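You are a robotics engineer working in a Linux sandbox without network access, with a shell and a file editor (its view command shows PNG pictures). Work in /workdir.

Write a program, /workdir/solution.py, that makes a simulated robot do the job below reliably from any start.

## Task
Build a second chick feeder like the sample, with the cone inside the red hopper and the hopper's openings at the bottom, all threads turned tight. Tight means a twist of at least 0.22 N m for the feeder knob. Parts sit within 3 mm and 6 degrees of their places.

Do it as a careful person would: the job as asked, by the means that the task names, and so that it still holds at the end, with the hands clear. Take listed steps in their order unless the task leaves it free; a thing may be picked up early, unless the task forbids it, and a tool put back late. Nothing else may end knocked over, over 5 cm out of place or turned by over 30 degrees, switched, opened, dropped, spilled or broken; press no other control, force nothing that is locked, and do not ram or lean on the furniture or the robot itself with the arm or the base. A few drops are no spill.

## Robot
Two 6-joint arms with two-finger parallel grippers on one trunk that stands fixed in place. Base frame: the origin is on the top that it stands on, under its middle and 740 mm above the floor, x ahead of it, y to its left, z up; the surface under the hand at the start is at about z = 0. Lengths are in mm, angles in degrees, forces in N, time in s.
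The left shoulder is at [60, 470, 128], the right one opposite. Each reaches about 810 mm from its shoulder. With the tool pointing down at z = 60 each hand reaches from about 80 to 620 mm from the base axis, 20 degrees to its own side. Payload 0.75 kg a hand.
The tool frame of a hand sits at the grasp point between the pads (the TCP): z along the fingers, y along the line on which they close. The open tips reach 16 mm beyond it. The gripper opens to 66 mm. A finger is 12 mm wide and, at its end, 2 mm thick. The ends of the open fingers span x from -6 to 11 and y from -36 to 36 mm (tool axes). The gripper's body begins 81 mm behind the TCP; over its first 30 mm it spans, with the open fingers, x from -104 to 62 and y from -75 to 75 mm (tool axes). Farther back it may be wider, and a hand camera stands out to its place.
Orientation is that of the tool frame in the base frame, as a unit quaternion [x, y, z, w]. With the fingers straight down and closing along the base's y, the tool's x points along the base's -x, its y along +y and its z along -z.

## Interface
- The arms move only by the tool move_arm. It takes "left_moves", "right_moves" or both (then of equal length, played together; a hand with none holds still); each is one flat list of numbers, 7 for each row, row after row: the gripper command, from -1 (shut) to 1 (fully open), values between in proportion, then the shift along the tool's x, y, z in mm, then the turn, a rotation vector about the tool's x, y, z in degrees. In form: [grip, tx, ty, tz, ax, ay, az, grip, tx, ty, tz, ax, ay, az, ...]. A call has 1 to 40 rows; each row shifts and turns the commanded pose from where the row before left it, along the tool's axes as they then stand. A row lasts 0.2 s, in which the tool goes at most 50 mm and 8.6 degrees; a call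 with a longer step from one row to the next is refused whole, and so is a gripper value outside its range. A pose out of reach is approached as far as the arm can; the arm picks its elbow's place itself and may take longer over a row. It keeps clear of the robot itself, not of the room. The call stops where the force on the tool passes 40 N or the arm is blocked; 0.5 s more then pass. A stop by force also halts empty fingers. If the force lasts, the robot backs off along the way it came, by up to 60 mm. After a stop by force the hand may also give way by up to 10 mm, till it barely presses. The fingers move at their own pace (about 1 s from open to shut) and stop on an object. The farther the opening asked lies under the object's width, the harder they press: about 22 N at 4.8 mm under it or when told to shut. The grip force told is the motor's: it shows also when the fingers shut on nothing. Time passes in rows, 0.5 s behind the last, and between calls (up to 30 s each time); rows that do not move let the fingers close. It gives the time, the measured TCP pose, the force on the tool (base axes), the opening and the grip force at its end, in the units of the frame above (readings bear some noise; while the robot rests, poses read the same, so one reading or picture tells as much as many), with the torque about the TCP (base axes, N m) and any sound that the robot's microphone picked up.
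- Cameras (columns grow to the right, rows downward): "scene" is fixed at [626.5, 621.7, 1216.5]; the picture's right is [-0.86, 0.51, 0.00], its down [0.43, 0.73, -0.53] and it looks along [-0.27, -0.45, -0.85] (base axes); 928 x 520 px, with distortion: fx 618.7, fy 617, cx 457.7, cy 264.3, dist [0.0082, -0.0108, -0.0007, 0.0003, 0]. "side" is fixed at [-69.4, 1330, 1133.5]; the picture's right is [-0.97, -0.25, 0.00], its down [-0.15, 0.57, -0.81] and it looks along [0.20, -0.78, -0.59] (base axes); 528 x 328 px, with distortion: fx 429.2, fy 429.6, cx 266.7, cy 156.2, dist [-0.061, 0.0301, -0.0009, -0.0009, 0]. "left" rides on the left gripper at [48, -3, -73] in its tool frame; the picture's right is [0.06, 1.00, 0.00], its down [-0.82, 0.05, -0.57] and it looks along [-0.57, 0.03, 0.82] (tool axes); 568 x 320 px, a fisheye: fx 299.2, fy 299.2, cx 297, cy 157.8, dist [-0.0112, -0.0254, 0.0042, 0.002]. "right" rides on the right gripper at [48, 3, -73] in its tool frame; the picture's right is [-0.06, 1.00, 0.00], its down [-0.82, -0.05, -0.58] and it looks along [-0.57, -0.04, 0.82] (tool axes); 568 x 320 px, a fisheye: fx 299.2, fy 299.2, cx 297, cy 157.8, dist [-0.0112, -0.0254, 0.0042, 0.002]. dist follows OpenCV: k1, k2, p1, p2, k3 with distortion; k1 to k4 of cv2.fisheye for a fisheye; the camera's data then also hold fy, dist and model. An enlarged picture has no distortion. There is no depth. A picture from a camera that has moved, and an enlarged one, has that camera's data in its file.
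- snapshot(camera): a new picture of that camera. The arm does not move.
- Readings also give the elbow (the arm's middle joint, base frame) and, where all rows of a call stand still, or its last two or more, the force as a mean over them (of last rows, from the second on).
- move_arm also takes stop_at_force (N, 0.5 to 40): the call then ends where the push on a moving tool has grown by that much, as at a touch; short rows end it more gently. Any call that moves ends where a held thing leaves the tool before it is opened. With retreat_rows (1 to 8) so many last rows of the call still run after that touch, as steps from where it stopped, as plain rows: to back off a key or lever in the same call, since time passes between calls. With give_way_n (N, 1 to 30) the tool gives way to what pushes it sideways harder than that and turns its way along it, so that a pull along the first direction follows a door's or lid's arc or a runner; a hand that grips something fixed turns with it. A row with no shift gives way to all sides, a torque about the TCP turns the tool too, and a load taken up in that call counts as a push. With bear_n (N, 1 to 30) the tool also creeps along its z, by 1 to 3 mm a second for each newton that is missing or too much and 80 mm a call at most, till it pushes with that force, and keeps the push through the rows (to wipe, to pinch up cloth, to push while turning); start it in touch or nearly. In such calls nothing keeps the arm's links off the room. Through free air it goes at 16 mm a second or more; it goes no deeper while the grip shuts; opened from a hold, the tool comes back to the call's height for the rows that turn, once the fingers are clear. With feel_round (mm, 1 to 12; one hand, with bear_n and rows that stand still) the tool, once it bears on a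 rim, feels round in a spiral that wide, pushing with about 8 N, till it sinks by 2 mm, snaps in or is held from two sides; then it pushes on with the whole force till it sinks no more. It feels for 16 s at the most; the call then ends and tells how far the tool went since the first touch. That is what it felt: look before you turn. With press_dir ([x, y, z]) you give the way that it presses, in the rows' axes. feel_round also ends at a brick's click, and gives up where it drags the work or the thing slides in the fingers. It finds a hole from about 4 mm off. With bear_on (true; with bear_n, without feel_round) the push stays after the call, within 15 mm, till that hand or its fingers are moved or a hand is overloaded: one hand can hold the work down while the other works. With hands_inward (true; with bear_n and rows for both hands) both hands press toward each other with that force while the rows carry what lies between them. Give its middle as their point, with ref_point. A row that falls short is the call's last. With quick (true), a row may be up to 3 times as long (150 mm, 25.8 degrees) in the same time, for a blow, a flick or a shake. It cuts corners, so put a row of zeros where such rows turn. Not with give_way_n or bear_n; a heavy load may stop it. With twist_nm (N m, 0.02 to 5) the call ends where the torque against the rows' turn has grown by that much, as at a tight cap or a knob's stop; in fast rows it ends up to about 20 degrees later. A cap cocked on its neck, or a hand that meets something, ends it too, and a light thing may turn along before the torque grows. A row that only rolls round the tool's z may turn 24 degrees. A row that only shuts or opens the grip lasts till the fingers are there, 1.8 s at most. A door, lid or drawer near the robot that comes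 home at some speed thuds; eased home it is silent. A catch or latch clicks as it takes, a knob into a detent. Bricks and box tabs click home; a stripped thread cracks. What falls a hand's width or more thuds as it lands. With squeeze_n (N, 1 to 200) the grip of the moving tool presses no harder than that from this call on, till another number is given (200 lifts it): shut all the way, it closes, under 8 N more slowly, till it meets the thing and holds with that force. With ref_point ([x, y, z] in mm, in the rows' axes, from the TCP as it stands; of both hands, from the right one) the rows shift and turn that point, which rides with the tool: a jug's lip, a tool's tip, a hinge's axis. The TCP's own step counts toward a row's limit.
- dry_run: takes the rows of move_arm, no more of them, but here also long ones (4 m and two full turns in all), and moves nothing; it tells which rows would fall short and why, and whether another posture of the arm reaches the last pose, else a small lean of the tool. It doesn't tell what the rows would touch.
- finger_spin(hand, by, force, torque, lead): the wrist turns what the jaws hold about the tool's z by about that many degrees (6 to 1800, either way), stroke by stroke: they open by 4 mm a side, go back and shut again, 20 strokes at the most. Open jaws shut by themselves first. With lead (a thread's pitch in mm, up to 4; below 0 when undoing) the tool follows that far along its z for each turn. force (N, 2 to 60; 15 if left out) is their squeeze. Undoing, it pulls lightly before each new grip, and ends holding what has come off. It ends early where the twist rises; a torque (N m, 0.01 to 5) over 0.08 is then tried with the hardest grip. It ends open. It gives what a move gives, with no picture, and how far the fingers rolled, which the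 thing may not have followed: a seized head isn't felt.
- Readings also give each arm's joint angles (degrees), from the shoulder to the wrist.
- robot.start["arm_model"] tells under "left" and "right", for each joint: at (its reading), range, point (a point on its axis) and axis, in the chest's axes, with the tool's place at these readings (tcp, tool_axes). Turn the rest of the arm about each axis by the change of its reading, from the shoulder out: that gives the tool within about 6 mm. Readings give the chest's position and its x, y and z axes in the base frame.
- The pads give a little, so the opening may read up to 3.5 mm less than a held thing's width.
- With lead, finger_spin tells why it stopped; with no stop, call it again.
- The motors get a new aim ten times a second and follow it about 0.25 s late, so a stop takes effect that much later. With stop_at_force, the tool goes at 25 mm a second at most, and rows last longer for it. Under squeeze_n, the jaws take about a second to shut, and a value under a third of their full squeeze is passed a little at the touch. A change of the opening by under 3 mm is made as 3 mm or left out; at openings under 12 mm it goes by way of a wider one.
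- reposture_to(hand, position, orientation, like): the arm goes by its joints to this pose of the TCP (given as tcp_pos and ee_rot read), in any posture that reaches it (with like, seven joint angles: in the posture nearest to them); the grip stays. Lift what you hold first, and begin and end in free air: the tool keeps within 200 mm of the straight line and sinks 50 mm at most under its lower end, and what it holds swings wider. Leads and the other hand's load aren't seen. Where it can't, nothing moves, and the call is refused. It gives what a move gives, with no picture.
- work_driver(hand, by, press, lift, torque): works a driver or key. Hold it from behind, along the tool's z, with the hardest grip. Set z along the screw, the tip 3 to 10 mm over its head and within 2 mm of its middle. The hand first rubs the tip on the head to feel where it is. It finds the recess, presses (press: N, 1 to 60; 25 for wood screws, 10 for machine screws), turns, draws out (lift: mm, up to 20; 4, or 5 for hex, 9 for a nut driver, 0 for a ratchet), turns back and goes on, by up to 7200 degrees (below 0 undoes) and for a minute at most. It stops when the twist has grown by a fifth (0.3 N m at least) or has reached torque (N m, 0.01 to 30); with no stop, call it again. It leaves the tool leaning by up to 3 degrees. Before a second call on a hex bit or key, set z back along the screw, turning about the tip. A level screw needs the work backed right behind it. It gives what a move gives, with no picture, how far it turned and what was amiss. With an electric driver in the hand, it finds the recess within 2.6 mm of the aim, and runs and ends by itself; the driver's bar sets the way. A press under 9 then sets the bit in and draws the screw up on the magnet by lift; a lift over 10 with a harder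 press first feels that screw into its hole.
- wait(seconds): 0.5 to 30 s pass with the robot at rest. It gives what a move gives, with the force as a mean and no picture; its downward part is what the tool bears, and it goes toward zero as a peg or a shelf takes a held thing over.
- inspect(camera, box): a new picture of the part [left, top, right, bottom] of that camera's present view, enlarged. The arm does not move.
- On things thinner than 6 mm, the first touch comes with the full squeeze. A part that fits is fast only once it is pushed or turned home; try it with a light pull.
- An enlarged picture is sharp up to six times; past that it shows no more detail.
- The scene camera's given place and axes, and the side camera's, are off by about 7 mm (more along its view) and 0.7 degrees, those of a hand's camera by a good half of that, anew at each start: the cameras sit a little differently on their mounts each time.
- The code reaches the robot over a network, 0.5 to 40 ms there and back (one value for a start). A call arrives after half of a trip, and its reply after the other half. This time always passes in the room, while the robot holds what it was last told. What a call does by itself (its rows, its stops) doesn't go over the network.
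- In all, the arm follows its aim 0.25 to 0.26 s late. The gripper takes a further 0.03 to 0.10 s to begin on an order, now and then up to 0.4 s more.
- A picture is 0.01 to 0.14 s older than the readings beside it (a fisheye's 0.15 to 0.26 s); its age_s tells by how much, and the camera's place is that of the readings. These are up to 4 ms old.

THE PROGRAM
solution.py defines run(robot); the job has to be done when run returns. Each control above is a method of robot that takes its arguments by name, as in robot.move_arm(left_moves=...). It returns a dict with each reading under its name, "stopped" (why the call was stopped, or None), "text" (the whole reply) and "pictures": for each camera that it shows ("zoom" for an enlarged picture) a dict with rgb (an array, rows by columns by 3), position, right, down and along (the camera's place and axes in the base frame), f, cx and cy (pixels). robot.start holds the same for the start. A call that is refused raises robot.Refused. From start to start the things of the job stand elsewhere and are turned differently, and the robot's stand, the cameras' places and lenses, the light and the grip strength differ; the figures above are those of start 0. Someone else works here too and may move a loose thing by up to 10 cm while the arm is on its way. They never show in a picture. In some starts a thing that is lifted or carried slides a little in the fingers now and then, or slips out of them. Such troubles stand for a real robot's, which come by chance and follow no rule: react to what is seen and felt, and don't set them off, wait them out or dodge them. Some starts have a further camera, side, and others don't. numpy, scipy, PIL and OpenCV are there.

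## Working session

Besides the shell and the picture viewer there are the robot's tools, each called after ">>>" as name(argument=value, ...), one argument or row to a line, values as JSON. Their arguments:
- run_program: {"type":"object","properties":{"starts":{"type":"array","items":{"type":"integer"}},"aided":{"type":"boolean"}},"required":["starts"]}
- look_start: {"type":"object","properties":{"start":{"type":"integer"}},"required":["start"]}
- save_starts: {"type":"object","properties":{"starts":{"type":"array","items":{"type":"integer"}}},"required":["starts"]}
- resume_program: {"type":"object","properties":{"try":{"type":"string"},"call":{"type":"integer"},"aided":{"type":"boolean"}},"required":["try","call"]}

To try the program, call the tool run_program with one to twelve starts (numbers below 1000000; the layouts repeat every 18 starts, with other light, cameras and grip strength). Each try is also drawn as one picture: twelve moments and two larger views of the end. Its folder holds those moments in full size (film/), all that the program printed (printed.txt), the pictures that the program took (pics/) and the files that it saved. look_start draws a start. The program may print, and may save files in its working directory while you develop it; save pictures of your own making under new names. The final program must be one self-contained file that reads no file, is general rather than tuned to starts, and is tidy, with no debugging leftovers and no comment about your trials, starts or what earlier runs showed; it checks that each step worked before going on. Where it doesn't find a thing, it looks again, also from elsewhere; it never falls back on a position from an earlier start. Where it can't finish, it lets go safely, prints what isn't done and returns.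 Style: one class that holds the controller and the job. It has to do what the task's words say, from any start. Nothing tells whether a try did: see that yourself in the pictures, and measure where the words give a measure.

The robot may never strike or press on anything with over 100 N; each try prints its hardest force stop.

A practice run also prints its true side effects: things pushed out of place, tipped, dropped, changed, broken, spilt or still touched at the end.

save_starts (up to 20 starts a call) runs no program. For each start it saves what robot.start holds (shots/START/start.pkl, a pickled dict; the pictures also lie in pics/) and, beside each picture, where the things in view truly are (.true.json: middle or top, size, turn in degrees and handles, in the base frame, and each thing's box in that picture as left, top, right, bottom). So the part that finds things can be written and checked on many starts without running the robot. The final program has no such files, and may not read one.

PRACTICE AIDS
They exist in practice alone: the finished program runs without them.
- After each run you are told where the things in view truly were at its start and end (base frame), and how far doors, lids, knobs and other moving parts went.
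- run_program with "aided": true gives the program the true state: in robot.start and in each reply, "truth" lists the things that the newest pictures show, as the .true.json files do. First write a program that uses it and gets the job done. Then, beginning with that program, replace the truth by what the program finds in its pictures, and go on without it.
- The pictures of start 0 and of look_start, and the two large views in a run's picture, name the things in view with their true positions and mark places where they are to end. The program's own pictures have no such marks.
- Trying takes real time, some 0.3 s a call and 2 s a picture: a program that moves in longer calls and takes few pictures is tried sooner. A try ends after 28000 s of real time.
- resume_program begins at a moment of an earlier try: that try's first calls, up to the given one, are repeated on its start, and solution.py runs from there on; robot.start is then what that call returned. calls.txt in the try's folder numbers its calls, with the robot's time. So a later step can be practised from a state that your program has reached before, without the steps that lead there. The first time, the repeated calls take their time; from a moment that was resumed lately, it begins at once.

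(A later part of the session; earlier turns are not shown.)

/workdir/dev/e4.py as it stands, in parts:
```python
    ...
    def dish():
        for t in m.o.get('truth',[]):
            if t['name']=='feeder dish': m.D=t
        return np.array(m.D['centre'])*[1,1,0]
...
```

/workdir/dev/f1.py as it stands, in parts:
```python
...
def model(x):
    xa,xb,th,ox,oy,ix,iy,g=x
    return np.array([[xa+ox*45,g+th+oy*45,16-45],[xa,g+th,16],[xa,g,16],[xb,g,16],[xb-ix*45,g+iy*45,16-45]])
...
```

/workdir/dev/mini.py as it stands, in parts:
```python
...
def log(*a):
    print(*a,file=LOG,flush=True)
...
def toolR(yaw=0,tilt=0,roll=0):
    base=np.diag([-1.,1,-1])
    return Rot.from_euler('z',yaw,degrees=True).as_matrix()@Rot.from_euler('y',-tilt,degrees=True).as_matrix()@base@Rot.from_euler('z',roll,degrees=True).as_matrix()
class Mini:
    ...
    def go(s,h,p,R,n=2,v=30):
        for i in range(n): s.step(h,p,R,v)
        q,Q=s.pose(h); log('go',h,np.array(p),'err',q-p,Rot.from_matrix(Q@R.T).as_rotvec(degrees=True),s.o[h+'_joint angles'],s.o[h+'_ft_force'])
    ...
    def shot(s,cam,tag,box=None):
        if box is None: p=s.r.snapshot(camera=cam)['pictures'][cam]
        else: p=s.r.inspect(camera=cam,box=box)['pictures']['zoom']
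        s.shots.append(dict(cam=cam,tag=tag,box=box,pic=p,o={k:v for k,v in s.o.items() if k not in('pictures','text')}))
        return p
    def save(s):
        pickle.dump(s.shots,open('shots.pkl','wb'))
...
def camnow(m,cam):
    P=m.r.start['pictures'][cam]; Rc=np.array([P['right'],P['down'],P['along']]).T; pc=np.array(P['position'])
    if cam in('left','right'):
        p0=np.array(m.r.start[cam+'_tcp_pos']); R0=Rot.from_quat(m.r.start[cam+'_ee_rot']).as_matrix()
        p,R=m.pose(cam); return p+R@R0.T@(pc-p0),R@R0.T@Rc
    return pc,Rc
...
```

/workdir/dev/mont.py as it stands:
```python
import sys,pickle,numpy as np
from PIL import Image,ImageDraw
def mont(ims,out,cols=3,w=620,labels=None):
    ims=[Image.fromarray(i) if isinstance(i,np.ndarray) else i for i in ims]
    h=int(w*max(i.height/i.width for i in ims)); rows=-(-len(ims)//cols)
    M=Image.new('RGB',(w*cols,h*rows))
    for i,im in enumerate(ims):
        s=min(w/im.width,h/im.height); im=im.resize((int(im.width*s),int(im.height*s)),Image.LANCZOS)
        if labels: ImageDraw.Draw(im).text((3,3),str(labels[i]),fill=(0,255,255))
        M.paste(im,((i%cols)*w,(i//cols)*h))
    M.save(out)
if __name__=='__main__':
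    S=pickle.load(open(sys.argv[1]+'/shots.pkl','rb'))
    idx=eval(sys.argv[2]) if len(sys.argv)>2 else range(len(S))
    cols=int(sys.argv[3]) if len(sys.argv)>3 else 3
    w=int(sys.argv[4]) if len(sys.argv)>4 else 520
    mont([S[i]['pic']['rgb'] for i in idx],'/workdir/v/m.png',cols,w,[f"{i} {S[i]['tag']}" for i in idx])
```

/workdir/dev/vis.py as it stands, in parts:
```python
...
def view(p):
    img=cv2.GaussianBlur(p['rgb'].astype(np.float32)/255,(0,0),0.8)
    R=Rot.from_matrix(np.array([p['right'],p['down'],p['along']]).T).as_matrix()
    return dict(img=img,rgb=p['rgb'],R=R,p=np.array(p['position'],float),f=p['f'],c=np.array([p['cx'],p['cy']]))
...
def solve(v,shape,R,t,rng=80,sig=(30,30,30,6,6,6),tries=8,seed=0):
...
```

```bash
cd /workdir; cat > src/a_head.py <<'E'
"""Builds a chick feeder: cone, guard bars, guard ring, hopper tube, lid and knob onto the dish.

Lengths are in mm and angles in degrees. A pose is a 4 x 4 matrix. A part's frame sits at the
middle of its foot, with z along its axis.
"""
from types import SimpleNamespace

import cv2
import numpy as np
from scipy.optimize import least_squares
from scipy.spatial.transform import Rotation

HANDS = ("left", "right")
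OTHER = {"left": "right", "right": "left"}
INWARD = {"left": -1, "right": 1}

# Arm. Joints: azimuth, rise of the upper arm, bend of the elbow, and three of the wrist.
UPPER_ARM, FOREARM, WRIST_TO_TCP = 306.0, 300.0, 200.0
WRIST_TO_TOOL = np.array([[0.0, 0, 1], [0, 1, 0], [-1, 0, 0]])
JOINT_LOW = np.array([-150, 12, 14, -110, 18, -168])
JOINT_HIGH = np.array([150, 150, 160, 110, 122, 168])
JOINT_PLAY = np.array([0.12, 0.75, 0.45, 0.08, 0.18, 0.2])
OPEN, FINGERTIP = 66.0, 16.0
SAFE_HEIGHT = 200.0

# Parts. A profile lists (radius, height) from the foot over the outside to the top; rims are the
# profile's corners that show as edges, and sockets give the height and radius of the bars' holes.
SOCKET_STEP = 360 / 7
SOCKETS = 69 * np.array([[np.cos(a), np.sin(a)] for a in np.radians(np.arange(7) * SOCKET_STEP)])
RACK_SLOTS = np.array([(28, y) for y in (-75, -25, 25, 75)] + [(-28, y) for y in (-50, 0, 50)])
RACK_HALF, RACK_TOP, RACK_FOOT = np.array([53.0, 110.0]), 18.0, 4.0


def solid(profile, rims, colour="wood", sockets=None):
    profile = np.array(profile, float)
    return SimpleNamespace(profile=profile, rims=rims, colour=colour, sockets=sockets,
                           radius=profile[:, 0].max(), height=profile[:, 1].max())


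SOLIDS = {
    "dish": solid([(0, 0), (83, 0), (85, 2), (85, 25.8), (83, 27.8), (55, 27.8), (54, 11), (4, 11),
                   (4, 164), (3, 165), (0, 165)], [2, 3, 4, 5, 6, 9], sockets=(27.8, 5.2)),
    "bar": solid([(0, 0), (2.5, 0), (5, 2.5), (5, 14), (8, 14), (8, 21), (7, 22), (8, 23), (8, 69),
                  (7, 70), (8, 71), (8, 78), (5, 78), (5, 91.5), (2.5, 94), (0, 94)],
                 [1, 2, 4, 10, 11, 12, 13, 14]),
    "cone": solid([(4.5, 0), (23, 0), (23, 5), (9, 30), (9, 47), (8, 48), (4.5, 48), (4.5, 0)],
                  [1, 4, 5, 6]),
    "ring": solid([(29.5, 0), (83.7, 0), (85, 1.3), (85, 10.4), (83.7, 11.7), (31, 11.7),
                   (29.5, 10.2), (29.5, 0)], [0, 2, 3, 4, 5, 6], sockets=(11.7, 5.9)),
    "tube": solid([(24.8, 0), (28, 0), (28, 125), (24.8, 125), (24.8, 0)], [2, 3], "red"),
    "lid": solid([(4.5, 0), (23, 0), (23, 7), (29, 7), (29, 17), (9, 23), (4.5, 23), (4.5, 0)],
                 [3, 4, 6]),
    "knob": solid([(0, 0), (12, 0), (12, 3), (17, 9.5), (17, 24), (12, 31), (0, 31)], [3, 4, 5],
                  "brown"),
    "board": solid([(0, 0), (125, 0), (125, RACK_TOP - 0.5), (0, RACK_TOP - 0.5)], None),
}
SEAT = {"cone": 11.0, "bar": 13.8, "ring": 91.8, "tube": 11.0, "lid": 129.0, "knob": 151.0}


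# ---------------------------------------------------------------------------------- geometry

def frame(rotation=np.eye(3), position=(0, 0, 0)):
    pose = np.eye(4)
    pose[:3, :3], pose[:3, 3] = rotation, position
    return pose


def euler(axes, angles):
    return Rotation.from_euler(axes, angles, degrees=True).as_matrix()


def rotation_of(vector):
    return Rotation.from_rotvec(vector, degrees=True).as_matrix()


def vector_of(rotation):
    return Rotation.from_matrix(rotation[:3, :3]).as_rotvec(degrees=True)


def upright(x=0.0, y=0.0, z=0.0, yaw=0.0):
    return frame(euler("z", yaw), (x, y, z))


def moved(pose, shift):
    return frame(pose[:3, :3], pose[:3, 3] + shift)


def invert(pose):
    return frame(pose[:3, :3].T, -pose[:3, :3].T @ pose[:3, 3])


def carry(pose, points):
    return np.asarray(points, float) @ pose[:3, :3].T + pose[:3, 3]


def yaw_of(pose):
    return np.degrees(np.arctan2(pose[1, 0], pose[0, 0]))


def lean_of(pose):
    return np.degrees(np.arccos(np.clip(pose[2, 2], -1, 1)))


def wrap(angle, period=360.0):
    return (angle + period / 2) % period - period / 2


def length(vector):
    return np.linalg.norm(vector, axis=-1)


def pointing(yaw, tilt):
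    """Tool axes: the fingers point down, swung by tilt toward the heading yaw, and close level."""
    return euler("ZY", [yaw, -tilt]) @ np.diag([-1.0, 1, -1])


def between(start, goal, share):
    turn = vector_of(start[:3, :3].T @ goal[:3, :3])
    return frame(start[:3, :3] @ rotation_of(turn * share),
                 start[:3, 3] + share * (goal[:3, 3] - start[:3, 3]))


def forward(shoulder, joints):
    azimuth, rise, bend = joints[:3]
    forearm = euler("ZY", [azimuth, bend - rise])
    tool = forearm @ euler("XYX", joints[3:]) @ WRIST_TO_TOOL
    wrist = shoulder + UPPER_ARM * euler("ZY", [azimuth, -rise])[:, 0] + FOREARM * forearm[:, 0]
    return frame(tool, wrist + WRIST_TO_TCP * tool[:, 2])


def backward(shoulder, pose):
    x, y, z = pose[:3, 3] - WRIST_TO_TCP * pose[:3, 2] - shoulder
    cosine = (x * x + y * y + z * z - UPPER_ARM**2 - FOREARM**2) / (2 * UPPER_ARM * FOREARM)
    bend = np.arccos(np.clip(cosine, -1, 1))
    rise = (np.arctan2(z, np.hypot(x, y))
            + np.arctan2(FOREARM * np.sin(bend), UPPER_ARM + FOREARM * np.cos(bend)))
    arm = np.degrees([np.arctan2(y, x), rise, bend])
    wrist = euler("ZY", [arm[0], arm[2] - arm[1]]).T @ pose[:3, :3] @ WRIST_TO_TOOL.T
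    return np.r_[arm, Rotation.from_matrix(wrist).as_euler("XYX", degrees=True)]


def box_points(low, high, step):
    axes = [np.linspace(a, b, int((b - a) / step) + 2) for a, b in zip(low, high)]
    return np.stack(np.meshgrid(*axes), -1).reshape(-1, 3)


HAND_BODY = np.vstack([box_points((-36, -75, -115), (34, 75, -81), 14),
                       box_points((-34, -34, -225), (34, 34, -130), 24),
                       box_points((36, -12, -86), (62, 12, -62), 12),
                       box_points((-104, -26, -165), (-50, 26, -97), 18)])


def finger_points(opening):
    """Points on the surface of both fingers, in the tool frame."""
    points = []
    for up in (0, 5, 10, 16, 22, 29, 36, 43, 50, 58, 68, 80, 92):
        ahead, behind = min(5 + 0.37 * up, 29), 5 + 0.2 * up if up < 48 else 27
        for x in np.linspace(-ahead, behind, 3 + up // 16):
            for y in (0.1 * min(up, 60), min(1.5 + 0.44 * up, 29)):
                points += [(x, side * (opening / 2 + y), FINGERTIP - up) for side in (1, -1)]
    return np.array(points)


def solid_points(name):
    """Points on the surface of a part, in its own frame."""
    profile = SOLIDS[name].profile
    rings = np.vstack([np.linspace(a, b, int(length(b - a) / 15) + 1, endpoint=False)
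                       for a, b in zip(profile[:-1], profile[1:])])
    points = []
    for radius, z in rings:
        angles = np.linspace(0, 2 * np.pi, int(radius / 2) + 4, endpoint=False)
        points.append(np.c_[radius * np.cos(angles), radius * np.sin(angles), z + 0 * angles])
    return np.vstack(points)


def columns_of(name, pose):
    """Upright cylinders (x, y, radius, bottom, top) that enclose a thing."""
    if name == "board":
        return [(*carry(pose, (0, y, 0))[:2], 60, 0, RACK_TOP) for y in (-65, 0, 65)]
    part, (x, y, z) = SOLIDS[name], pose[:3, 3]
    if lean_of(pose) > 12:
        centres = carry(pose, [(0, 0, h) for h in np.linspace(0, part.height, 6)])
        return [(a, b, part.radius, c - part.radius, c + part.radius) for a, b, c in centres]
    steps = {"dish": [(85, 0, 28), (4, 28, 165)], "bar": [(8, 0, 78), (5, 78, 94)],
             "cone": [(23, 0, 14), (18, 14, 23), (13, 23, 30), (9, 30, 48)]}
    return [(x, y, radius, z + low, z + high)
            for radius, low, high in steps.get(name, [(part.radius, 0, part.height)])]


def clearance(points, columns):
    """The least distance from the points to the columns."""
    x, y, radius, bottom, top = np.array(columns).T
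    aside = np.hypot(points[:, :1] - x, points[:, 1:2] - y) - radius
    above = np.maximum(points[:, 2:] - top, bottom - points[:, 2:])
    outside = np.hypot(np.maximum(aside, 0), np.maximum(above, 0))
    return np.where(outside > 0, outside, np.maximum(aside, above)).min()


E
cat > src/b_vision.py <<'E'
# ------------------------------------------------------------------------------------ vision

def model_of(pieces, lines=()):
    """A rigid group of parts, each (name, pose in the group), and of straight edges."""
    tops = [carry(pose, (0, 0, SOLIDS[name].height if name != "dish" else 56)) for name, pose in pieces]
    feet = [pose[:3, 3] for _, pose in pieces]
    middle = np.mean(tops + feet if pieces else np.reshape(lines, (-1, 3)), axis=0)
    return SimpleNamespace(pieces=list(pieces), lines=list(lines), middle=middle)


def part_model(name):
    return model_of([(name, np.eye(4))])


def rack_model(slots):
    corners = [(*(RACK_HALF * sign), RACK_TOP) for sign in ((1, 1), (1, -1), (-1, -1), (-1, 1))]
    bars = [("bar", upright(x, y, RACK_FOOT)) for x, y in slots]
    return model_of([("board", np.eye(4))] + bars, zip(corners, corners[1:] + corners[:1]))


def finger_model(opening):
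    edge = np.array([(13.8, 21.2, -29), (5, 1.3, 16), (5, -0.2, 16), (-5, -0.2, 16), (-21.5, 4.4, -29)])
    sides = [(edge + (0, opening / 2, 0)) * (1, side, 1) for side in (1, -1)]
    return model_of([], [(side[i], side[i + 1]) for side in sides for i in (0, 2, 3)])


def distort(lens, rays):
    """Pixels of a raw picture for rays given as (x / z, y / z)."""
    matrix = np.array([[lens["f"], 0, lens["cx"]], [0, lens.get("fy", lens["f"]), lens["cy"]], [0, 0, 1]])
    terms = np.array(lens.get("dist", np.zeros(5)), float)
    rays = np.asarray(rays, float).reshape(-1, 2)
    if lens.get("model") == "fisheye":
        return cv2.fisheye.distortPoints(rays[None], matrix, terms)[0]
    return cv2.projectPoints(np.c_[rays, np.ones(len(rays))], np.zeros(3), np.zeros(3), matrix, terms)[0][:, 0]


def camera_of(picture):
    axes = np.array([picture["right"], picture["down"], picture["along"]]).T
    return frame(Rotation.from_matrix(axes).as_matrix(), picture["position"])


def view_of(picture, camera):
    """A picture without distortion, with the camera's pose and a mask of what not to trust."""
    rgb, focal, centre = picture["rgb"], picture["f"], np.array([picture["cx"], picture["cy"]])
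    blind = np.zeros(rgb.shape[:2], np.uint8)
    if np.any(picture.get("dist", 0)):
        size = np.array(rgb.shape[1::-1]) * (1.4 if picture.get("model") == "fisheye" else 1.0)
        columns, rows = size.astype(int)
        centre = size / 2
        grid = np.stack(np.meshgrid(np.arange(columns), np.arange(rows)), -1)
        source = distort(picture, (grid - centre) / focal).reshape(rows, columns, 2).astype(np.float32)
        blind = ((source < 1) | (source > np.array(rgb.shape[1::-1]) - 2)).any(2).astype(np.uint8)
        rgb = cv2.remap(rgb, source, None, cv2.INTER_CUBIC, borderMode=cv2.BORDER_REPLICATE)
    image = cv2.GaussianBlur(rgb.astype(np.float32) / 255, (0, 0), 0.8)
    return SimpleNamespace(image=image, camera=camera, focal=focal, centre=centre, blind=blind, screens=[])


def project(view, points):
    local = (points - view.camera[:3, 3]) @ view.camera[:3, :3]
    return view.centre + view.focal * local[..., :2] / np.maximum(local[..., 2:], 1)


def depth_in(view, point):
    return max((point - view.camera[:3, 3]) @ view.camera[:3, 2], 30)


def blot_out(view, points):
    """Masks the convex outline of the points."""
    ahead = (points - view.camera[:3, 3]) @ view.camera[:3, 2] > 8
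    if ahead.sum() > 2:
        hull = cv2.convexHull(np.clip(project(view, points[ahead]), -8000, 8000).astype(np.int32))
        cv2.fillConvexPoly(view.blind, hull, 1)
        cv2.polylines(view.blind, [hull], True, 1, 2 * int(view.focal / 120) + 3)


def in_sight(view, pixels):
    rows, columns = view.blind.shape
    inside = (pixels > 3).all(-1) & (pixels < (columns - 4, rows - 4)).all(-1)
    inside[inside] = view.blind[pixels[inside][:, 1].astype(int), pixels[inside][:, 0].astype(int)] == 0
    return inside


def screened(profile, points, eye, margin=0.6):
    """Tells for each point whether the solid of revolution hides it from the eye."""
    span = length(eye - points)[:, None]
    ray = (eye - points) / span
    x, y, z = points.T[..., None]
    dx, dy, dz = ray.T[..., None]
    low, high = profile[:-1], profile[1:]
    flat = np.abs(high[:, 1] - low[:, 1]) < 1e-6
    reach = (low[flat, 1] - z) / np.where(np.abs(dz) < 1e-9, 1e-9, dz)
    radius = np.hypot(x + reach * dx, y + reach * dy)
    inner, outer = np.sort([low[flat, 0], high[flat, 0]], axis=0)
    hidden = ((reach > margin) & (reach < span) & (radius >= inner) & (radius < outer)).any(1)
    low, rise = low[~flat], (high - low)[~flat]
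    slope = rise[:, 0] / rise[:, 1]
    level = low[:, 0] + slope * (z - low[:, 1])
    a = dx * dx + dy * dy - (slope * dz)**2
    b = x * dx + y * dy - level * slope * dz
    square = b * b - a * (x * x + y * y - level**2)
    for sign in (1, -1):
        reach = (-b + sign * np.sqrt(np.maximum(square, 0))) / np.where(np.abs(a) < 1e-9, 1e-9, a)
        share = (z + reach * dz - low[:, 1]) / rise[:, 1]
        hidden |= ((square > 1e-3) & (reach > margin) & (reach < span) & (share >= 0) & (share <= 1)).any(1)
    return hidden


def outline(part, eye, step):
    """Points and tangents on the rims and side contours of a part, as seen from the eye."""
    circles = [(0, 0, *part.profile[i, ::-1]) for i in part.rims]
    circles += [(x, y, *part.sockets) for x, y in SOCKETS] if part.sockets else []
    points, tangents = [], []
    for x, y, z, radius in circles:
        count = int(np.clip(2 * np.pi * radius / step, 8, 160))
        angle = (np.arange(count) + 0.37) * 2 * np.pi / count
        points.append(np.c_[x + radius * np.cos(angle), y + radius * np.sin(angle), z + 0 * angle])
        tangents.append(np.c_[-np.sin(angle), np.cos(angle), 0 * angle])
    for low, rise in zip(part.profile[:-1], np.diff(part.profile, axis=0)):
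        if rise[1] < 2.4:
            continue
        cosine = (low[0] + rise[0] * (eye[2] - low[1]) / rise[1]) / max(length(eye[:2]), 1e-6)
        if abs(cosine) > 0.98:
            continue
        count = int(np.clip(length(rise) / step, 1, 40))
        radius, z = (low + rise * (np.arange(count)[:, None] + 0.5) / count).T
        for angle in np.arctan2(eye[1], eye[0]) + np.arccos(cosine) * np.array([1, -1]):
            points.append(np.c_[radius * np.cos(angle), radius * np.sin(angle), z])
            along = np.array([rise[0] * np.cos(angle), rise[0] * np.sin(angle), rise[1]])
            tangents.append(np.tile(along / length(rise), (count, 1)))
    return np.vstack(points), np.vstack(tangents)


def edge_points(model, eye, step, screens=()):
    """Points and tangents on the model's edges that the eye can see, in the model's frame."""
    points, tangents = [], []
    for name, pose in model.pieces:
        if SOLIDS[name].rims:
            on_part, along = outline(SOLIDS[name], carry(invert(pose), eye), step)
            points.append(carry(pose, on_part))
            tangents.append(along @ pose[:3, :3].T)
    for start, end in np.array(model.lines, float):
        count = int(length(end - start) / step) + 1
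        points.append(start + (end - start) * (np.arange(count)[:, None] + 0.5) / count)
        tangents.append(np.tile((end - start) / length(end - start), (count, 1)))
    points, tangents = np.vstack(points), np.vstack(tangents)
    for name, pose in model.pieces + list(screens):
        back = invert(pose)
        seen = ~screened(SOLIDS[name].profile, carry(back, points), carry(back, eye))
        points, tangents = points[seen], tangents[seen]
    return points, tangents


def visible_edges(view, model, pose, spacing=7):
    back = invert(pose)
    step = spacing * depth_in(view, carry(pose, model.middle)) / view.focal
    screens = [(name, back @ place) for name, place in view.screens]
    return edge_points(model, carry(back, view.camera[:3, 3]), step, screens)


def trace(view, pose, points, tangents):
    """Pixels and unit directions of those edge points that are in sight."""
    pixels = project(view, carry(pose, points))
    ways = project(view, carry(pose, points + 0.05 * tangents)) - pixels
    seen = in_sight(view, pixels)
    return points[seen], pixels[seen], ways[seen] / (length(ways[seen])[:, None] + 1e-9)


def edges_across(view, pixels, ways, reach):
    """Offsets and strengths (0 to 1) of the picture's edges on short lines across the given ones."""
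    normals = np.c_[-ways[:, 1], ways[:, 0]]
    steps = np.arange(-reach - 2, reach + 3, dtype=np.float32)
    colours = 0
    for along in (-2, 0, 2):
        spots = ((pixels + along * ways)[:, None] + steps[:, None] * normals[:, None]).astype(np.float32)
        colours = colours + cv2.remap(view.image, spots, None, cv2.INTER_LINEAR,
                                      borderMode=cv2.BORDER_REPLICATE) / 3
    change = length(colours[:, 2:] - colours[:, :-2]) / 2
    before, here, after = change[:, :-2], change[:, 1:-1], change[:, 2:]
    offsets = steps[2:-2] + np.clip(0.5 * (before - after) / np.minimum(before - 2 * here + after, -1e-9), -0.5, 0.5)
    contrast = here / (2 * np.sqrt(colours[:, 2:-2].mean(2) + 0.01))
    strengths = np.where((here >= before) & (here > after), np.clip((contrast - 0.008) / 0.024, 0, 1), 0)
    return normals, offsets, strengths


def align(view, model, edges, pose, prior, doubt, reaches):
    """Draws the model's edges onto the picture's, held to the prior pose as firmly as doubt says."""
    stiffness = 1 / np.r_[doubt[:3], np.radians(doubt[3:])]**2
    axes, eye = view.camera[:3, :3], view.camera[:3, 3]
    for reach in reaches:
        points, pixels, ways = trace(view, pose, *edges)
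        if len(points) < max(12, 0.15 * len(edges[0])):
            return SimpleNamespace(pose=pose, score=0.0, spread=None)
        normals, offsets, strengths = edges_across(view, pixels, ways, reach)
        rows = np.arange(len(points))
        for scale in (reach / 2, reach / 3, max(reach / 5, 0.7)):
            places, middle = carry(pose, points), carry(pose, model.middle)
            misses = offsets - ((project(view, places) - pixels) * normals).sum(1)[:, None]
            weights = strengths / (1 + (misses / scale)**2)**2
            best = weights.argmax(1)
            misses, weights = misses[rows, best], weights[rows, best] * 0.25 / scale**2
            local = (places - eye) @ axes
            slopes = np.c_[normals, -(normals * local[:, :2]).sum(1) / local[:, 2]]
            slopes = slopes * (view.focal / local[:, 2:]) @ axes.T
            jacobian = np.c_[slopes, np.cross(places - middle, slopes)]
            pull = np.r_[carry(prior, model.middle) - middle,
                         np.radians(vector_of(prior[:3, :3] @ pose[:3, :3].T))]
            firmness = (jacobian * weights[:, None]).T @ jacobian + np.diag(stiffness)
            step = np.linalg.solve(firmness, jacobian.T @ (weights * misses) + pull * stiffness)
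            pose = nudged(pose, model.middle, step)
    good = (np.abs(misses) < max(1.3, 0.3 * view.focal / depth_in(view, middle))) * np.minimum(3 * strengths[rows, best], 1)
    return SimpleNamespace(pose=pose, score=good.mean(), spread=np.linalg.inv(firmness) * len(points))


def nudged(pose, middle, step):
    axes = Rotation.from_rotvec(step[3:]).as_matrix() @ pose[:3, :3]
    return frame(axes, carry(pose, middle) + step[:3] - axes @ middle)


def best_shifts(view, model, pose, span, level):
    """The poses, shifted by up to span across the view or along the table, that match the edges best."""
    middle = carry(pose, model.middle)
    depth = depth_in(view, middle)
    _, pixels, ways = trace(view, pose, *visible_edges(view, model, pose, 10))
    shrink = max(1, int(span * view.focal / depth / 25))
    cells = int(span * view.focal / depth / shrink) + 1
    image = cv2.resize(np.sqrt(view.image + 0.004), None, fx=1 / shrink, fy=1 / shrink, interpolation=cv2.INTER_AREA)
    across, down = (np.pad(cv2.Sobel(image, cv2.CV_32F, *order) / 8, [(cells + 1,) * 2] * 2 + [(0, 0)])
                    for order in ((1, 0), (0, 1)))
    votes = np.zeros((2 * cells + 1,) * 2)
    for (x, y), (c, s) in zip(np.round((pixels + 0.5) / shrink - 0.5).astype(int), ways):
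        window = np.s_[y + 1:y + 2 * cells + 2, x + 1:x + 2 * cells + 2]
        a, b = across[window], down[window]
        votes += np.clip(length(b * c - a * s) - length(a * c + b * s), -0.02, 0.04)
    peaks = np.argwhere(votes == cv2.dilate(votes, np.ones((5, 5))))
    poses = []
    for y, x in sorted(peaks, key=lambda peak: -votes[tuple(peak)])[:2]:
        place = middle + view.camera[:3, :2] @ (x - cells, y - cells) * shrink * depth / view.focal
        ray = place - view.camera[:3, 3]
        if level and ray[2] < -0.25 * length(ray):
            place = place + ray * (middle[2] - place[2]) / ray[2]
        poses.append(moved(pose, place - middle))
    return poses


def fit(view, model, guess, doubt, span=0.0, turns=(0,)):
    """The model's pose in the view, with the share of its edges that the picture bears out."""
    doubt = np.array(doubt, float)
    results = []
    for start in [guess] + (best_shifts(view, model, guess, span, doubt[2] < 4) if span else []):
        for turn in turns:
            prior, pose = guess @ upright(yaw=turn), start @ upright(yaw=turn)
            results.append((align(view, model, visible_edges(view, model, pose), pose, prior, doubt,
                                  (24, 16, 10, 6, 4, 3)), prior))
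    best, prior = max(results, key=lambda result: result[0].score)
    if best.spread is None:
        return best
    edges = visible_edges(view, model, best.pose)
    best = align(view, model, edges, best.pose, prior, doubt, (5, 3, 3))
    random, idle = np.random.default_rng(0), 0
    while idle < 8 and best.spread is not None:
        step = np.linalg.cholesky(best.spread) @ random.normal(size=6) * random.uniform(0.5, 2)
        trial = align(view, model, edges, nudged(best.pose, model.middle, step), prior, doubt, (8, 5, 3, 3))
        idle = 0 if trial.score > best.score + 0.02 else idle + 1
        best = max(best, trial, key=lambda result: result.score)
    return best


E
cat > dev/e6.py <<'E'
def run(robot):
    m=Mini(robot)
    S={'left':np.array([60,470,128.]),'right':np.array([60,-470,128.])}
    def at(h,az):
        a=np.radians(az); m.go(h,S[h]*[1,1,0]+[230*np.cos(a),230*np.sin(a),330],toolR(az,-8),1); m.o=robot.wait(seconds=.5)
    at('left',0); at('right',0)
    m.shot('scene','scene'); 
    for h,sg in(('left',-1),('right',1)):
        for az in(-5,25,55,80):
            at(h,az*sg); m.shot(h,'survey')
        at(h,0)
    m.save(); pickle.dump(dict(robot.start),open('start.pkl','wb'))
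E
cat dev/mini.py dev/e6.py > solution.py
```

```text
(no output)
```

>>> run_program(
  starts=[18,19,31,33],
  aided=true,
)

```text
start 18: the program ran to its end; ended at 36 s after 33 calls; force stops 0; side effects: none; picture: runs/010_start18/film.png
truly, at the start (base frame, mm): feeder dish middle [454.0, -128.0, 83.0], turned 85.0 degrees; guard bar middle [313.0, 325.0, 51.0], turned -90.0 degrees; guard bar middle [313.0, 275.0, 51.0], turned -90.0 degrees; guard bar middle [313.0, 225.0, 51.0], turned -90.0 degrees; guard bar middle [313.0, 175.0, 51.0], turned -90.0 degrees; guard bar middle [257.0, 300.0, 51.0], turned -90.0 degrees; guard bar middle [257.0, 250.0, 51.0], turned -90.0 degrees; guard bar middle [257.0, 200.0, 51.0], turned -90.0 degrees; spreader cone middle [406.0, 189.0, 24.0], turned -44.0 degrees; guard ring middle [194.0, -271.0, 6.0], turned 143.0 degrees; hopper tube middle [482.0, 387.0, 63.0], turned -151.0 degrees; hopper lid middle [227.0, -59.0, 12.0], turned -122.0 degrees; feeder knob middle [360.0, -393.0, 16.0], turned -58.0 degrees; sample feeder middle [620.0, 140.0, 91.0], turned -80.0 degrees; sample sign middle [610.0, -90.0, 30.0], turned -94.0 degrees
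truly, at the end (base frame, mm): feeder dish middle [454.0, -128.0, 83.0], turned 85.0 degrees; guard bar middle [313.0, 325.0, 51.0], turned -90.0 degrees; guard bar middle [313.0, 275.0, 51.0], turned -90.0 degrees; guard bar middle [313.0, 225.0, 51.0], turned -90.0 degrees; guard bar middle [313.0, 175.0, 51.0], turned -90.0 degrees; guard bar middle [257.0, 300.0, 51.0], turned -90.0 degrees; guard bar middle [257.0, 250.0, 51.0], turned -90.0 degrees; guard bar middle [257.0, 200.0, 51.0], turned -90.0 degrees; spreader cone middle [406.0, 189.0, 24.0], turned -44.0 degrees; guard ring middle [194.0, -271.0, 6.0], turned 143.0 degrees; hopper tube middle [482.0, 387.0, 63.0], turned -151.0 degrees; hopper lid middle [227.0, -59.0, 12.0], turned -122.0 degrees; feeder knob middle [360.0, -393.0, 16.0], turned -58.0 degrees

start 19: the program ran to its end; ended at 35 s after 33 calls; force stops 0; side effects: none; picture: runs/010_start19/film.png
truly, at the start (base frame, mm): feeder dish middle [247.0, 113.0, 83.0], turned -127.0 degrees; guard bar middle [313.0, 425.0, 51.0], turned -90.0 degrees; guard bar middle [313.0, 375.0, 51.0], turned -90.0 degrees; guard bar middle [313.0, 325.0, 51.0], turned -90.0 degrees; guard bar middle [313.0, 275.0, 51.0], turned -90.0 degrees; guard bar middle [257.0, 400.0, 51.0], turned -90.0 degrees; guard bar middle [257.0, 350.0, 51.0], turned -90.0 degrees; guard bar middle [257.0, 300.0, 51.0], turned -90.0 degrees; spreader cone middle [430.0, 322.0, 24.0], turned -44.0 degrees; guard ring middle [209.0, -243.0, 6.0], turned 146.0 degrees; hopper tube middle [376.0, 411.0, 63.0], turned 65.0 degrees; hopper lid middle [560.0, -150.0, 12.0], turned -58.0 degrees; feeder knob middle [325.0, -52.0, 16.0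], turned -149.0 degrees; sample sign middle [610.0, 10.0, 30.0], turned -94.0 degrees; sample feeder middle [620.0, 240.0, 91.0], turned -80.0 degrees
truly, at the end (base frame, mm): feeder dish middle [247.0, 113.0, 83.0], turned -127.0 degrees; guard bar middle [313.0, 425.0, 51.0], turned -90.0 degrees; guard bar middle [313.0, 375.0, 51.0], turned -90.0 degrees; guard bar middle [313.0, 325.0, 51.0], turned -90.0 degrees; guard bar middle [313.0, 275.0, 51.0], turned -90.0 degrees; guard bar middle [257.0, 400.0, 51.0], turned -90.0 degrees; guard bar middle [257.0, 350.0, 51.0], turned -90.0 degrees; guard bar middle [257.0, 300.0, 51.0], turned -90.0 degrees; spreader cone middle [430.0, 322.0, 24.0], turned -44.0 degrees; guard ring middle [209.0, -243.0, 6.0], turned 146.0 degrees; hopper tube middle [376.0, 411.0, 63.0], turned 65.0 degrees; hopper lid middle [560.0, -150.0, 12.0], turned -58.0 degrees; feeder knob middle [325.0, -52.0, 16.0], turned -149.0 degrees

start 31: the program ran to its end; ended at 33 s after 33 calls; force stops 0; side effects: none; picture: runs/010_start31/film.png
truly, at the start (base frame, mm): feeder dish middle [98.0, -186.0, 83.0], turned -71.0 degrees; guard bar middle [263.0, 175.0, 51.0], turned -90.0 degrees; guard bar middle [263.0, 125.0, 51.0], turned -90.0 degrees; guard bar middle [263.0, 75.0, 51.0], turned -90.0 degrees; guard bar middle [263.0, 25.0, 51.0], turned -90.0 degrees; guard bar middle [207.0, 150.0, 51.0], turned -90.0 degrees; guard bar middle [207.0, 100.0, 51.0], turned -90.0 degrees; guard bar middle [207.0, 50.0, 51.0], turned -90.0 degrees; spreader cone middle [409.0, 41.0, 24.0], turned 169.0 degrees; guard ring middle [341.0, -537.0, 6.0], turned -19.0 degrees; hopper tube middle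 [347.0, 196.0, 63.0], turned 133.0 degrees; hopper lid middle [287.0, -89.0, 12.0], turned 100.0 degrees; feeder knob middle [341.0, -255.0, 16.0], turned 102.0 degrees; sample sign middle [560.0, -240.0, 30.0], turned -94.0 degrees
truly, at the end (base frame, mm): feeder dish middle [98.0, -186.0, 83.0], turned -71.0 degrees; guard bar middle [263.0, 175.0, 51.0], turned -90.0 degrees; guard bar middle [263.0, 125.0, 51.0], turned -90.0 degrees; guard bar middle [263.0, 75.0, 51.0], turned -90.0 degrees; guard bar middle [263.0, 25.0, 51.0], turned -90.0 degrees; guard bar middle [207.0, 150.0, 51.0], turned -90.0 degrees; guard bar middle [207.0, 100.0, 51.0], turned -90.0 degrees; guard bar middle [207.0, 50.0, 51.0], turned -90.0 degrees; spreader cone middle [409.0, 41.0, 24.0], turned 169.0 degrees; guard ring middle [341.0, -537.0, 6.0], turned -19.0 degrees; hopper tube middle [347.0, 196.0, 63.0], turned 133.0 degrees; hopper lid middle [287.0, -89.0, 12.0], turned 100.0 degrees; feeder knob middle [341.0, -255.0, 16.0], turned 102.0 degrees

start 33: the program ran to its end; ended at 35 s after 33 calls; force stops 0; side effects: none; picture: runs/010_start33/film.png
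truly, at the start (base frame, mm): feeder dish middle [345.0, 79.0, 83.0], turned 9.0 degrees; guard bar middle [313.0, 375.0, 51.0], turned -90.0 degrees; guard bar middle [313.0, 325.0, 51.0], turned -90.0 degrees; guard bar middle [313.0, 275.0, 51.0], turned -90.0 degrees; guard bar middle [313.0, 225.0, 51.0], turned -90.0 degrees; guard bar middle [257.0, 350.0, 51.0], turned -90.0 degrees; guard bar middle [257.0, 300.0, 51.0], turned -90.0 degrees; guard bar middle [257.0, 250.0, 51.0], turned -90.0 degrees; spreader cone middle [411.0, 323.0, 24.0], turned -146.0 degrees; guard ring middle [135.0, -195.0, 6.0], turned 11.0 degrees; hopper tube middle [82.0, 84.0, 63.0], turned -43.0 degrees; hopper lid middle [430.0, -134.0, 12.0], turned -13.0 degrees; feeder knob middle [532.0, -144.0, 16.0], turned -104.0 degrees; sample feeder middle [620.0, 190.0, 91.0], turned -80.0 degrees; sample sign middle [610.0, -40.0, 30.0], turned -94.0 degrees
truly, at the end (base frame, mm): feeder dish middle [345.0, 79.0, 83.0], turned 9.0 degrees; guard bar middle [313.0, 375.0, 51.0], turned -90.0 degrees; guard bar middle [313.0, 325.0, 51.0], turned -90.0 degrees; guard bar middle [313.0, 275.0, 51.0], turned -90.0 degrees; guard bar middle [313.0, 225.0, 51.0], turned -90.0 degrees; guard bar middle [257.0, 350.0, 51.0], turned -90.0 degrees; guard bar middle [257.0, 300.0, 51.0], turned -90.0 degrees; guard bar middle [257.0, 250.0, 51.0], turned -90.0 degrees; spreader cone middle [411.0, 323.0, 24.0], turned -146.0 degrees; guard ring middle [135.0, -195.0, 6.0], turned 11.0 degrees; hopper tube middle [82.0, 84.0, 63.0], turned -43.0 degrees; hopper lid middle [430.0, -134.0, 12.0], turned -13.0 degrees; feeder knob middle [532.0, -144.0, 16.0], turned -104.0 degrees
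```

```bash
cd /workdir; cat src/a_head.py src/b_vision.py > dev/lib.py; cat > dev/s1.py <<'E'
from lib import *
import pickle
from mont import mont
def classes(view):
    image = view.image + 0.01
    bright = image.sum(2)
    seen = view.blind == 0
    tint = np.log(image[..., 0] / image[..., 1]), np.log(image[..., 1] / image[..., 2]), np.log(bright)
    return [t - np.median(t[seen]) for t in tint]
ims=[]
for r in('18','33'):
    S=pickle.load(open(f'runs/010_start{r}/shots.pkl','rb'))
    for s in [S[i] for i in (2,3,7)]:
        v=view_of(s['pic'],camera_of(s['pic'])); h=s['cam']
        T=frame(Rotation.from_quat(s['o'][h+'_ee_rot']).as_matrix(),s['o'][h+'_tcp_pos']); P=finger_points(66)
        for sd in(1,-1): blot_out(v,carry(T,P[P[:,1]*sd>0]))
        a,b,c=classes(v); im=(v.image*255).astype(np.uint8); im[v.blind>0]//=2; im[v.blind>0,2]+=40
        ims+=[im,np.clip(np.dstack([a*400+60,c*120+40,b*200+60]),0,255).astype(np.uint8)]
mont(ims,'v/m.png',4,490)
E
python3 dev/s1.py
```

```text
(no output)
```

View /workdir/v/m.png

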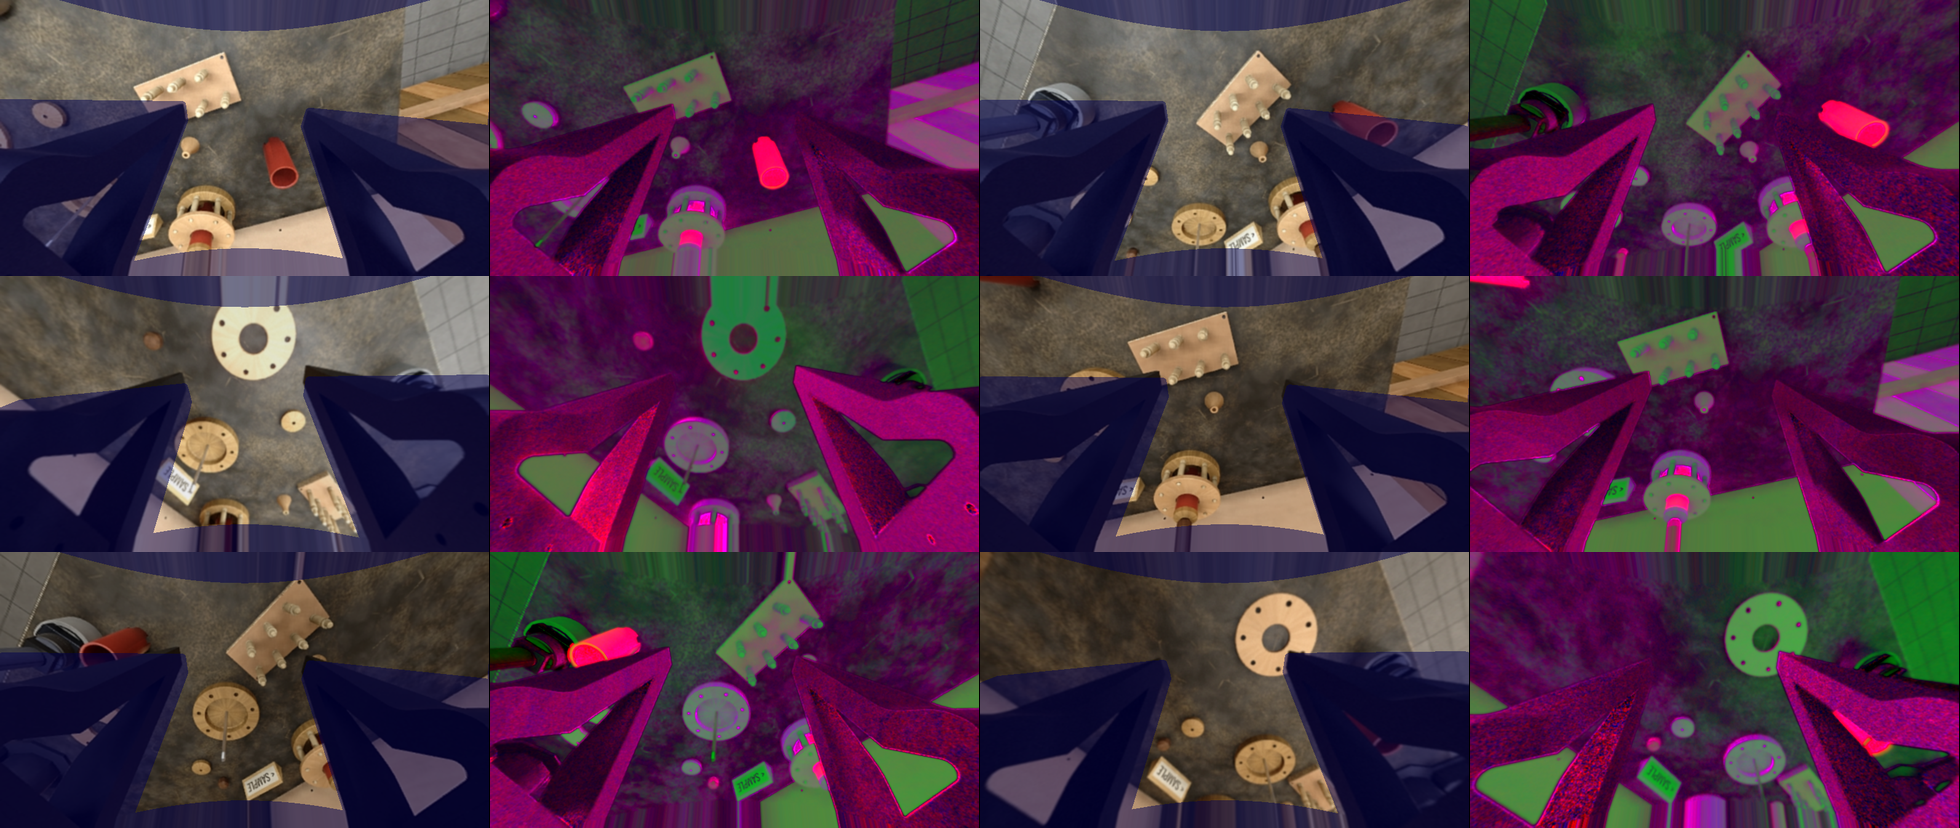

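```bash
cd /workdir; python3 - <<'E'
s=open('src/b_vision.py').read()
s=s.replace('''def finger_model(opening):''','''def feeder_model():
    stack = [(name, upright(z=SEAT[name])) for name in ("ring", "tube", "lid", "knob")]
    return model_of([("dish", np.eye(4))] + stack)


def finger_model(opening):''')
s+='''def silhouette(model, eye, gap):
    """Pairs of points in the model's frame that the eye sees on the model and just beside it."""
    if model.lines:
        rim = np.vstack([np.linspace(a, b, 9)[1:-1] for a, b in model.lines]) * (1, 1, 0)
        outward = np.sign(rim) * (np.abs(rim) > np.r_[RACK_HALF - 0.1, 1])
        return rim - 7 * outward + (0, 0, RACK_TOP), rim + 20 * outward + (0, 0, RACK_TOP / 2)

    def covered(points):
        behind = points + 3 * (points - eye)
        return np.any([screened(SOLIDS[name].profile, carry(invert(pose), behind), carry(invert(pose), eye))
                       for name, pose in model.pieces], axis=0)

    points, tangents = edge_points(model, eye, max(SOLIDS[name].radius for name, _ in model.pieces) / 4.5)
    normals = np.cross(tangents, points - eye)
    normals *= gap / length(normals)[:, None]
    on, beside = np.vstack([points + normals, points - normals]), np.vstack([points - normals, points + normals])
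    border = covered(on) & ~covered(beside)
    on, beside = on[border], beside[border]
    core = (0.25 * on + 0.75 * model.middle)[::2]
    return np.vstack([on, core[covered(core)]]), np.vstack([beside, beside[::2][covered(core)]])


def tint_of(view, colour):
    """A map on which a part of that colour stands about 1 or more above the table."""
    image = view.image + 0.02
    if colour == "wood":
        return np.log(image.sum(2)) / 0.45
    return cv2.GaussianBlur(np.log(image[..., 0] / image[..., 1]), (0, 0), 0.8) / (0.5 if colour == "red" else 0.2)


def contrast(view, tint, on, beside):
    """How well pairs of points, along the last but one axis, show a part against the table."""
    pixels = project(view, np.stack([on, beside]))
    seen = in_sight(view, pixels).all(0)
    x, y = np.moveaxis(np.where(seen[..., None], pixels + 0.5, 0).astype(int), -1, 0)
    steps = np.clip(tint[y[0], x[0]] - tint[y[1], x[1]], -0.5, 1)
    return (steps * seen).sum(-1) / np.maximum(seen.sum(-1), 0.8 * max(seen.shape[-1], 1))


def stands_out(view, model, pose, colour):
    on, beside = silhouette(model, carry(invert(pose), view.camera[:3, 3]), 2.5)
    return contrast(view, tint_of(view, colour), carry(pose, on), carry(pose, beside))


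def spot(view, model, colour, places):
    """The likeliest poses, best first, for the model standing upright at one of the places."""
    tint, eye = tint_of(view, colour), view.camera[:3, 3]
    places = places[in_sight(view, project(view, places + model.middle * (0, 0, 1)))]
    toward = eye - places
    bands = (length(toward[:, :2]) / 50).astype(int)
    gap = 1.5 + max(SOLIDS[name].radius for name, _ in model.pieces) / 14
    found = []
    for band in np.unique(bands):
        here = places[bands == band]
        pairs = np.stack(silhouette(model, np.array([50 * band + 25, 0, eye[2]]), gap))
        facing = np.arctan2(eye[1] - here[:, 1], eye[0] - here[:, 0])
        for yaws in [a + 0 * facing for a in np.radians(range(0, 180, 8))] if model.lines else [facing]:
            axes = Rotation.from_euler("z", yaws[:, None]).as_matrix().transpose(0, 2, 1)
            kept = np.arange(len(here))
            for stride, least in ((pairs.shape[1] // 7 + 1, 0.3), (1, 0.5)):
                scores = contrast(view, tint, *(pairs[:, None, ::stride] @ axes[kept] + here[kept, None]))
                kept, scores = kept[scores > least], scores[scores > least]
            found += [(score, *here[i, :2], np.degrees(yaws[i])) for score, i in zip(scores, kept)]
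    poses = []
    for score, x, y, yaw in sorted(found, reverse=True):
        if all(length(pose[:2, 3] - (x, y)) > 10 * gap for _, pose in poses):
            poses.append((score, upright(x, y, 0, yaw)))
    return poses[:3]


'''
open('src/b_vision.py','w').write(s)
E
cat src/a_head.py src/b_vision.py > dev/lib.py; cat > dev/s2.py <<'E'
from lib import *
import pickle,time,sys
NAME={'dish':'feeder dish','sample':'sample feeder','ring':'guard ring','rack':'guard bar','tube':'hopper tube','lid':'hopper lid','cone':'spreader cone','knob':'feeder knob'}
for r in('18','19','31','33'):
    S=pickle.load(open(f'runs/010_start{r}/shots.pkl','rb')); st=pickle.load(open(f'runs/010_start{r}/start.pkl','rb')); V=[]
    for s in S:
        v=view_of(s['pic'],camera_of(s['pic'])); h=s['cam']; V.append(v)
        if h=='scene': continue
        T=frame(Rotation.from_quat(s['o'][h+'_ee_rot']).as_matrix(),s['o'][h+'_tcp_pos']); P=finger_points(66)
        for sd in(1,-1):
            blot_out(v,carry(T,P[(P[:,1]*sd>0)&(P[:,2]>-30)])); blot_out(v,carry(T,P[(P[:,1]*sd>0)&(P[:,2]<-25)]))
    print('==',r)
    for k,n in NAME.items():
        tr=[t['centre'][:2] for t in st['truth'] if t['name']==n]; tr=np.mean(tr,0) if tr else np.array([570,-10])
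        m=feeder_model() if k=='sample' else rack_model(RACK_SLOTS) if k=='rack' else part_model(k); col=SOLIDS[k].colour if k in SOLIDS else 'wood'
        step=3 if k in('tube','lid','cone','knob') else 6; places=box_points((-20,-680,0),(680,680,0),step)[::2]
        t=time.time(); good=[];bad=[]
        for v in V:
            for sc,p in spot(v,m,col,places):
                (good if length(p[:2,3]-tr)<55 else bad).append(round(sc,2) if length(p[:2,3]-tr)<55 else (round(float(sc),2),int(p[0,3]),int(p[1,3])))
        print(k,[float(g) for g in good],'| bad',len(bad),sorted(bad)[::-1][:3],round((time.time()-t)/len(V),2))
E
python3 dev/s2.py
```

```text
== 18
dish [0.89, 0.91, 0.53, 0.77, 0.7] | bad 8 [(0.72, 596, -74), (0.68, 207, -308), (0.67, 614, 116)] 0.1
sample [0.61, 0.68] | bad 4 [(0.6, 482, -50), (0.54, 243, -176), (0.53, 249, 260)] 0.18
ring [0.99, 1.0, 0.88, 0.99, 0.96] | bad 8 [(0.78, 608, 122), (0.76, 440, -152), (0.69, 464, -188)] 0.09
rack [0.76, 0.65, 0.82, 0.72, 0.68, 0.6, 0.81] | bad 13 [(0.76, 177, -272), (0.69, 614, 8), (0.67, 201, -218)] 0.6
tube [1.0, 0.69, 0.64, 0.61, 1.0, 0.58, 0.55] | bad 0 [] 0.14
lid [0.96, 0.76, 0.93, 0.93] | bad 17 [(0.71, 632, 179), (0.68, 578, 137), (0.66, 632, -128)] 0.18
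cone [0.71, 0.92, 0.88, 0.95, 0.61, 0.68, 0.71] | bad 18 [(0.79, 626, -197), (0.77, 578, 86), (0.75, 249, 326)] 0.18
knob [0.75, 0.69, 0.66, 0.79, 0.82] | bad 17 [(0.96, 584, 134), (0.93, 632, 95), (0.92, 590, 137)] 0.16
== 19
dish [0.97, 0.58, 0.94, 0.87, 0.58, 0.84] | bad 13 [(0.75, 177, -230), (0.7, 207, -272), (0.67, 608, 218)] 0.1
sample [0.72] | bad 9 [(0.67, 231, 128), (0.57, 207, -266), (0.56, 285, 2)] 0.17
ring [0.96, 0.99, 0.97, 0.99, 1.0] | bad 7 [(0.73, 602, 224), (0.69, 273, 128), (0.65, 249, 86)] 0.08
rack [0.88, 0.93, 0.77] | bad 19 [(0.8, 590, -56), (0.73, 614, 254), (0.7, 291, 152)] 0.59
tube [0.56, 0.83, 0.96, 0.52, 1.0, 0.55, 0.55] | bad 0 [] 0.13
lid [0.99, 0.95, 1.0] | bad 20 [(0.72, 371, 389), (0.69, 623, 23), (0.67, 635, -2)] 0.19
cone [0.96, 0.95] | bad 23 [(0.95, 255, 416), (0.83, 135, 377), (0.8, 159, -239)] 0.18
knob [0.83, 0.8, 0.83, 0.84, 0.75] | bad 14 [(0.95, 425, 392), (0.82, 380, 407), (0.8, 431, 467)] 0.16
== 31
dish [0.88, 0.79, 0.59, 0.89, 0.93] | bad 8 [(0.66, 350, -512), (0.64, 572, -26), (0.64, 344, -512)] 0.09
sample [0.89, 0.58] | bad 7 [(0.75, 87, -158), (0.71, 75, -164), (0.59, 344, -512)] 0.16
ring [0.99, 1.0, 1.0, 0.58] | bad 6 [(0.76, 87, -176), (0.72, 105, -188), (0.63, 566, -26)] 0.08
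rack [0.72, 0.7, 0.8, 0.76, 0.81] | bad 14 [(0.71, 560, -56), (0.7, 596, 80), (0.68, 45, -140)] 0.56
tube [0.98, 0.6, 1.0, 0.72, 0.99, 0.58] | bad 2 [(0.66, 359, 257), (0.51, 315, 260)] 0.13
lid [0.95, 0.85, 0.95, 0.9, 0.92, 0.97] | bad 17 [(0.75, 527, -176), (0.72, 3, 32), (0.66, -8, 56)] 0.17
cone [0.87, 0.85, 0.92, 0.77, 0.72] | bad 19 [(0.8, 569, -293), (0.79, 557, -8), (0.75, 572, 8)] 0.17
knob [0.85, 0.81, 0.8, 0.72, 0.67, 0.84, 0.83] | bad 18 [(0.94, 539, -5), (0.84, 602, -11), (0.83, 332, 137)] 0.16
== 33
dish [0.83, 0.89, 0.52, 0.91, 0.67] | bad 11 [(0.78, 141, -188), (0.7, 578, 152), (0.7, 135, -182)] 0.09
sample [] | bad 8 [(0.66, 572, 158), (0.66, 135, -188), (0.62, 255, 302)] 0.18
ring [0.78, 0.88, 1.0, 0.99] | bad 8 [(1.0, 75, -164), (0.81, 374, 62), (0.77, 572, 158)] 0.09
rack [0.72, 0.62, 0.78, 0.78, 0.65, 0.63] | bad 15 [(0.83, 674, 188), (0.71, 530, -116), (0.7, 69, -194)] 0.6
tube [0.99, 0.68, 0.74, 0.54, 0.51, 0.97, 0.56, 0.99, 0.66, 0.66] | bad 1 [(0.68, 33, 110)] 0.14
lid [1.0, 0.9, 0.97] | bad 21 [(0.99, 359, -131), (0.94, 359, -125), (0.77, 96, -146)] 0.19
cone [0.85, 1.0, 0.95] | bad 21 [(0.75, 524, 164), (0.74, 599, 170), (0.74, 168, -242)] 0.18
knob [0.7, 0.61] | bad 16 [(1.0, 647, 185), (0.86, 551, 167), (0.86, 57, 257)] 0.16
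```

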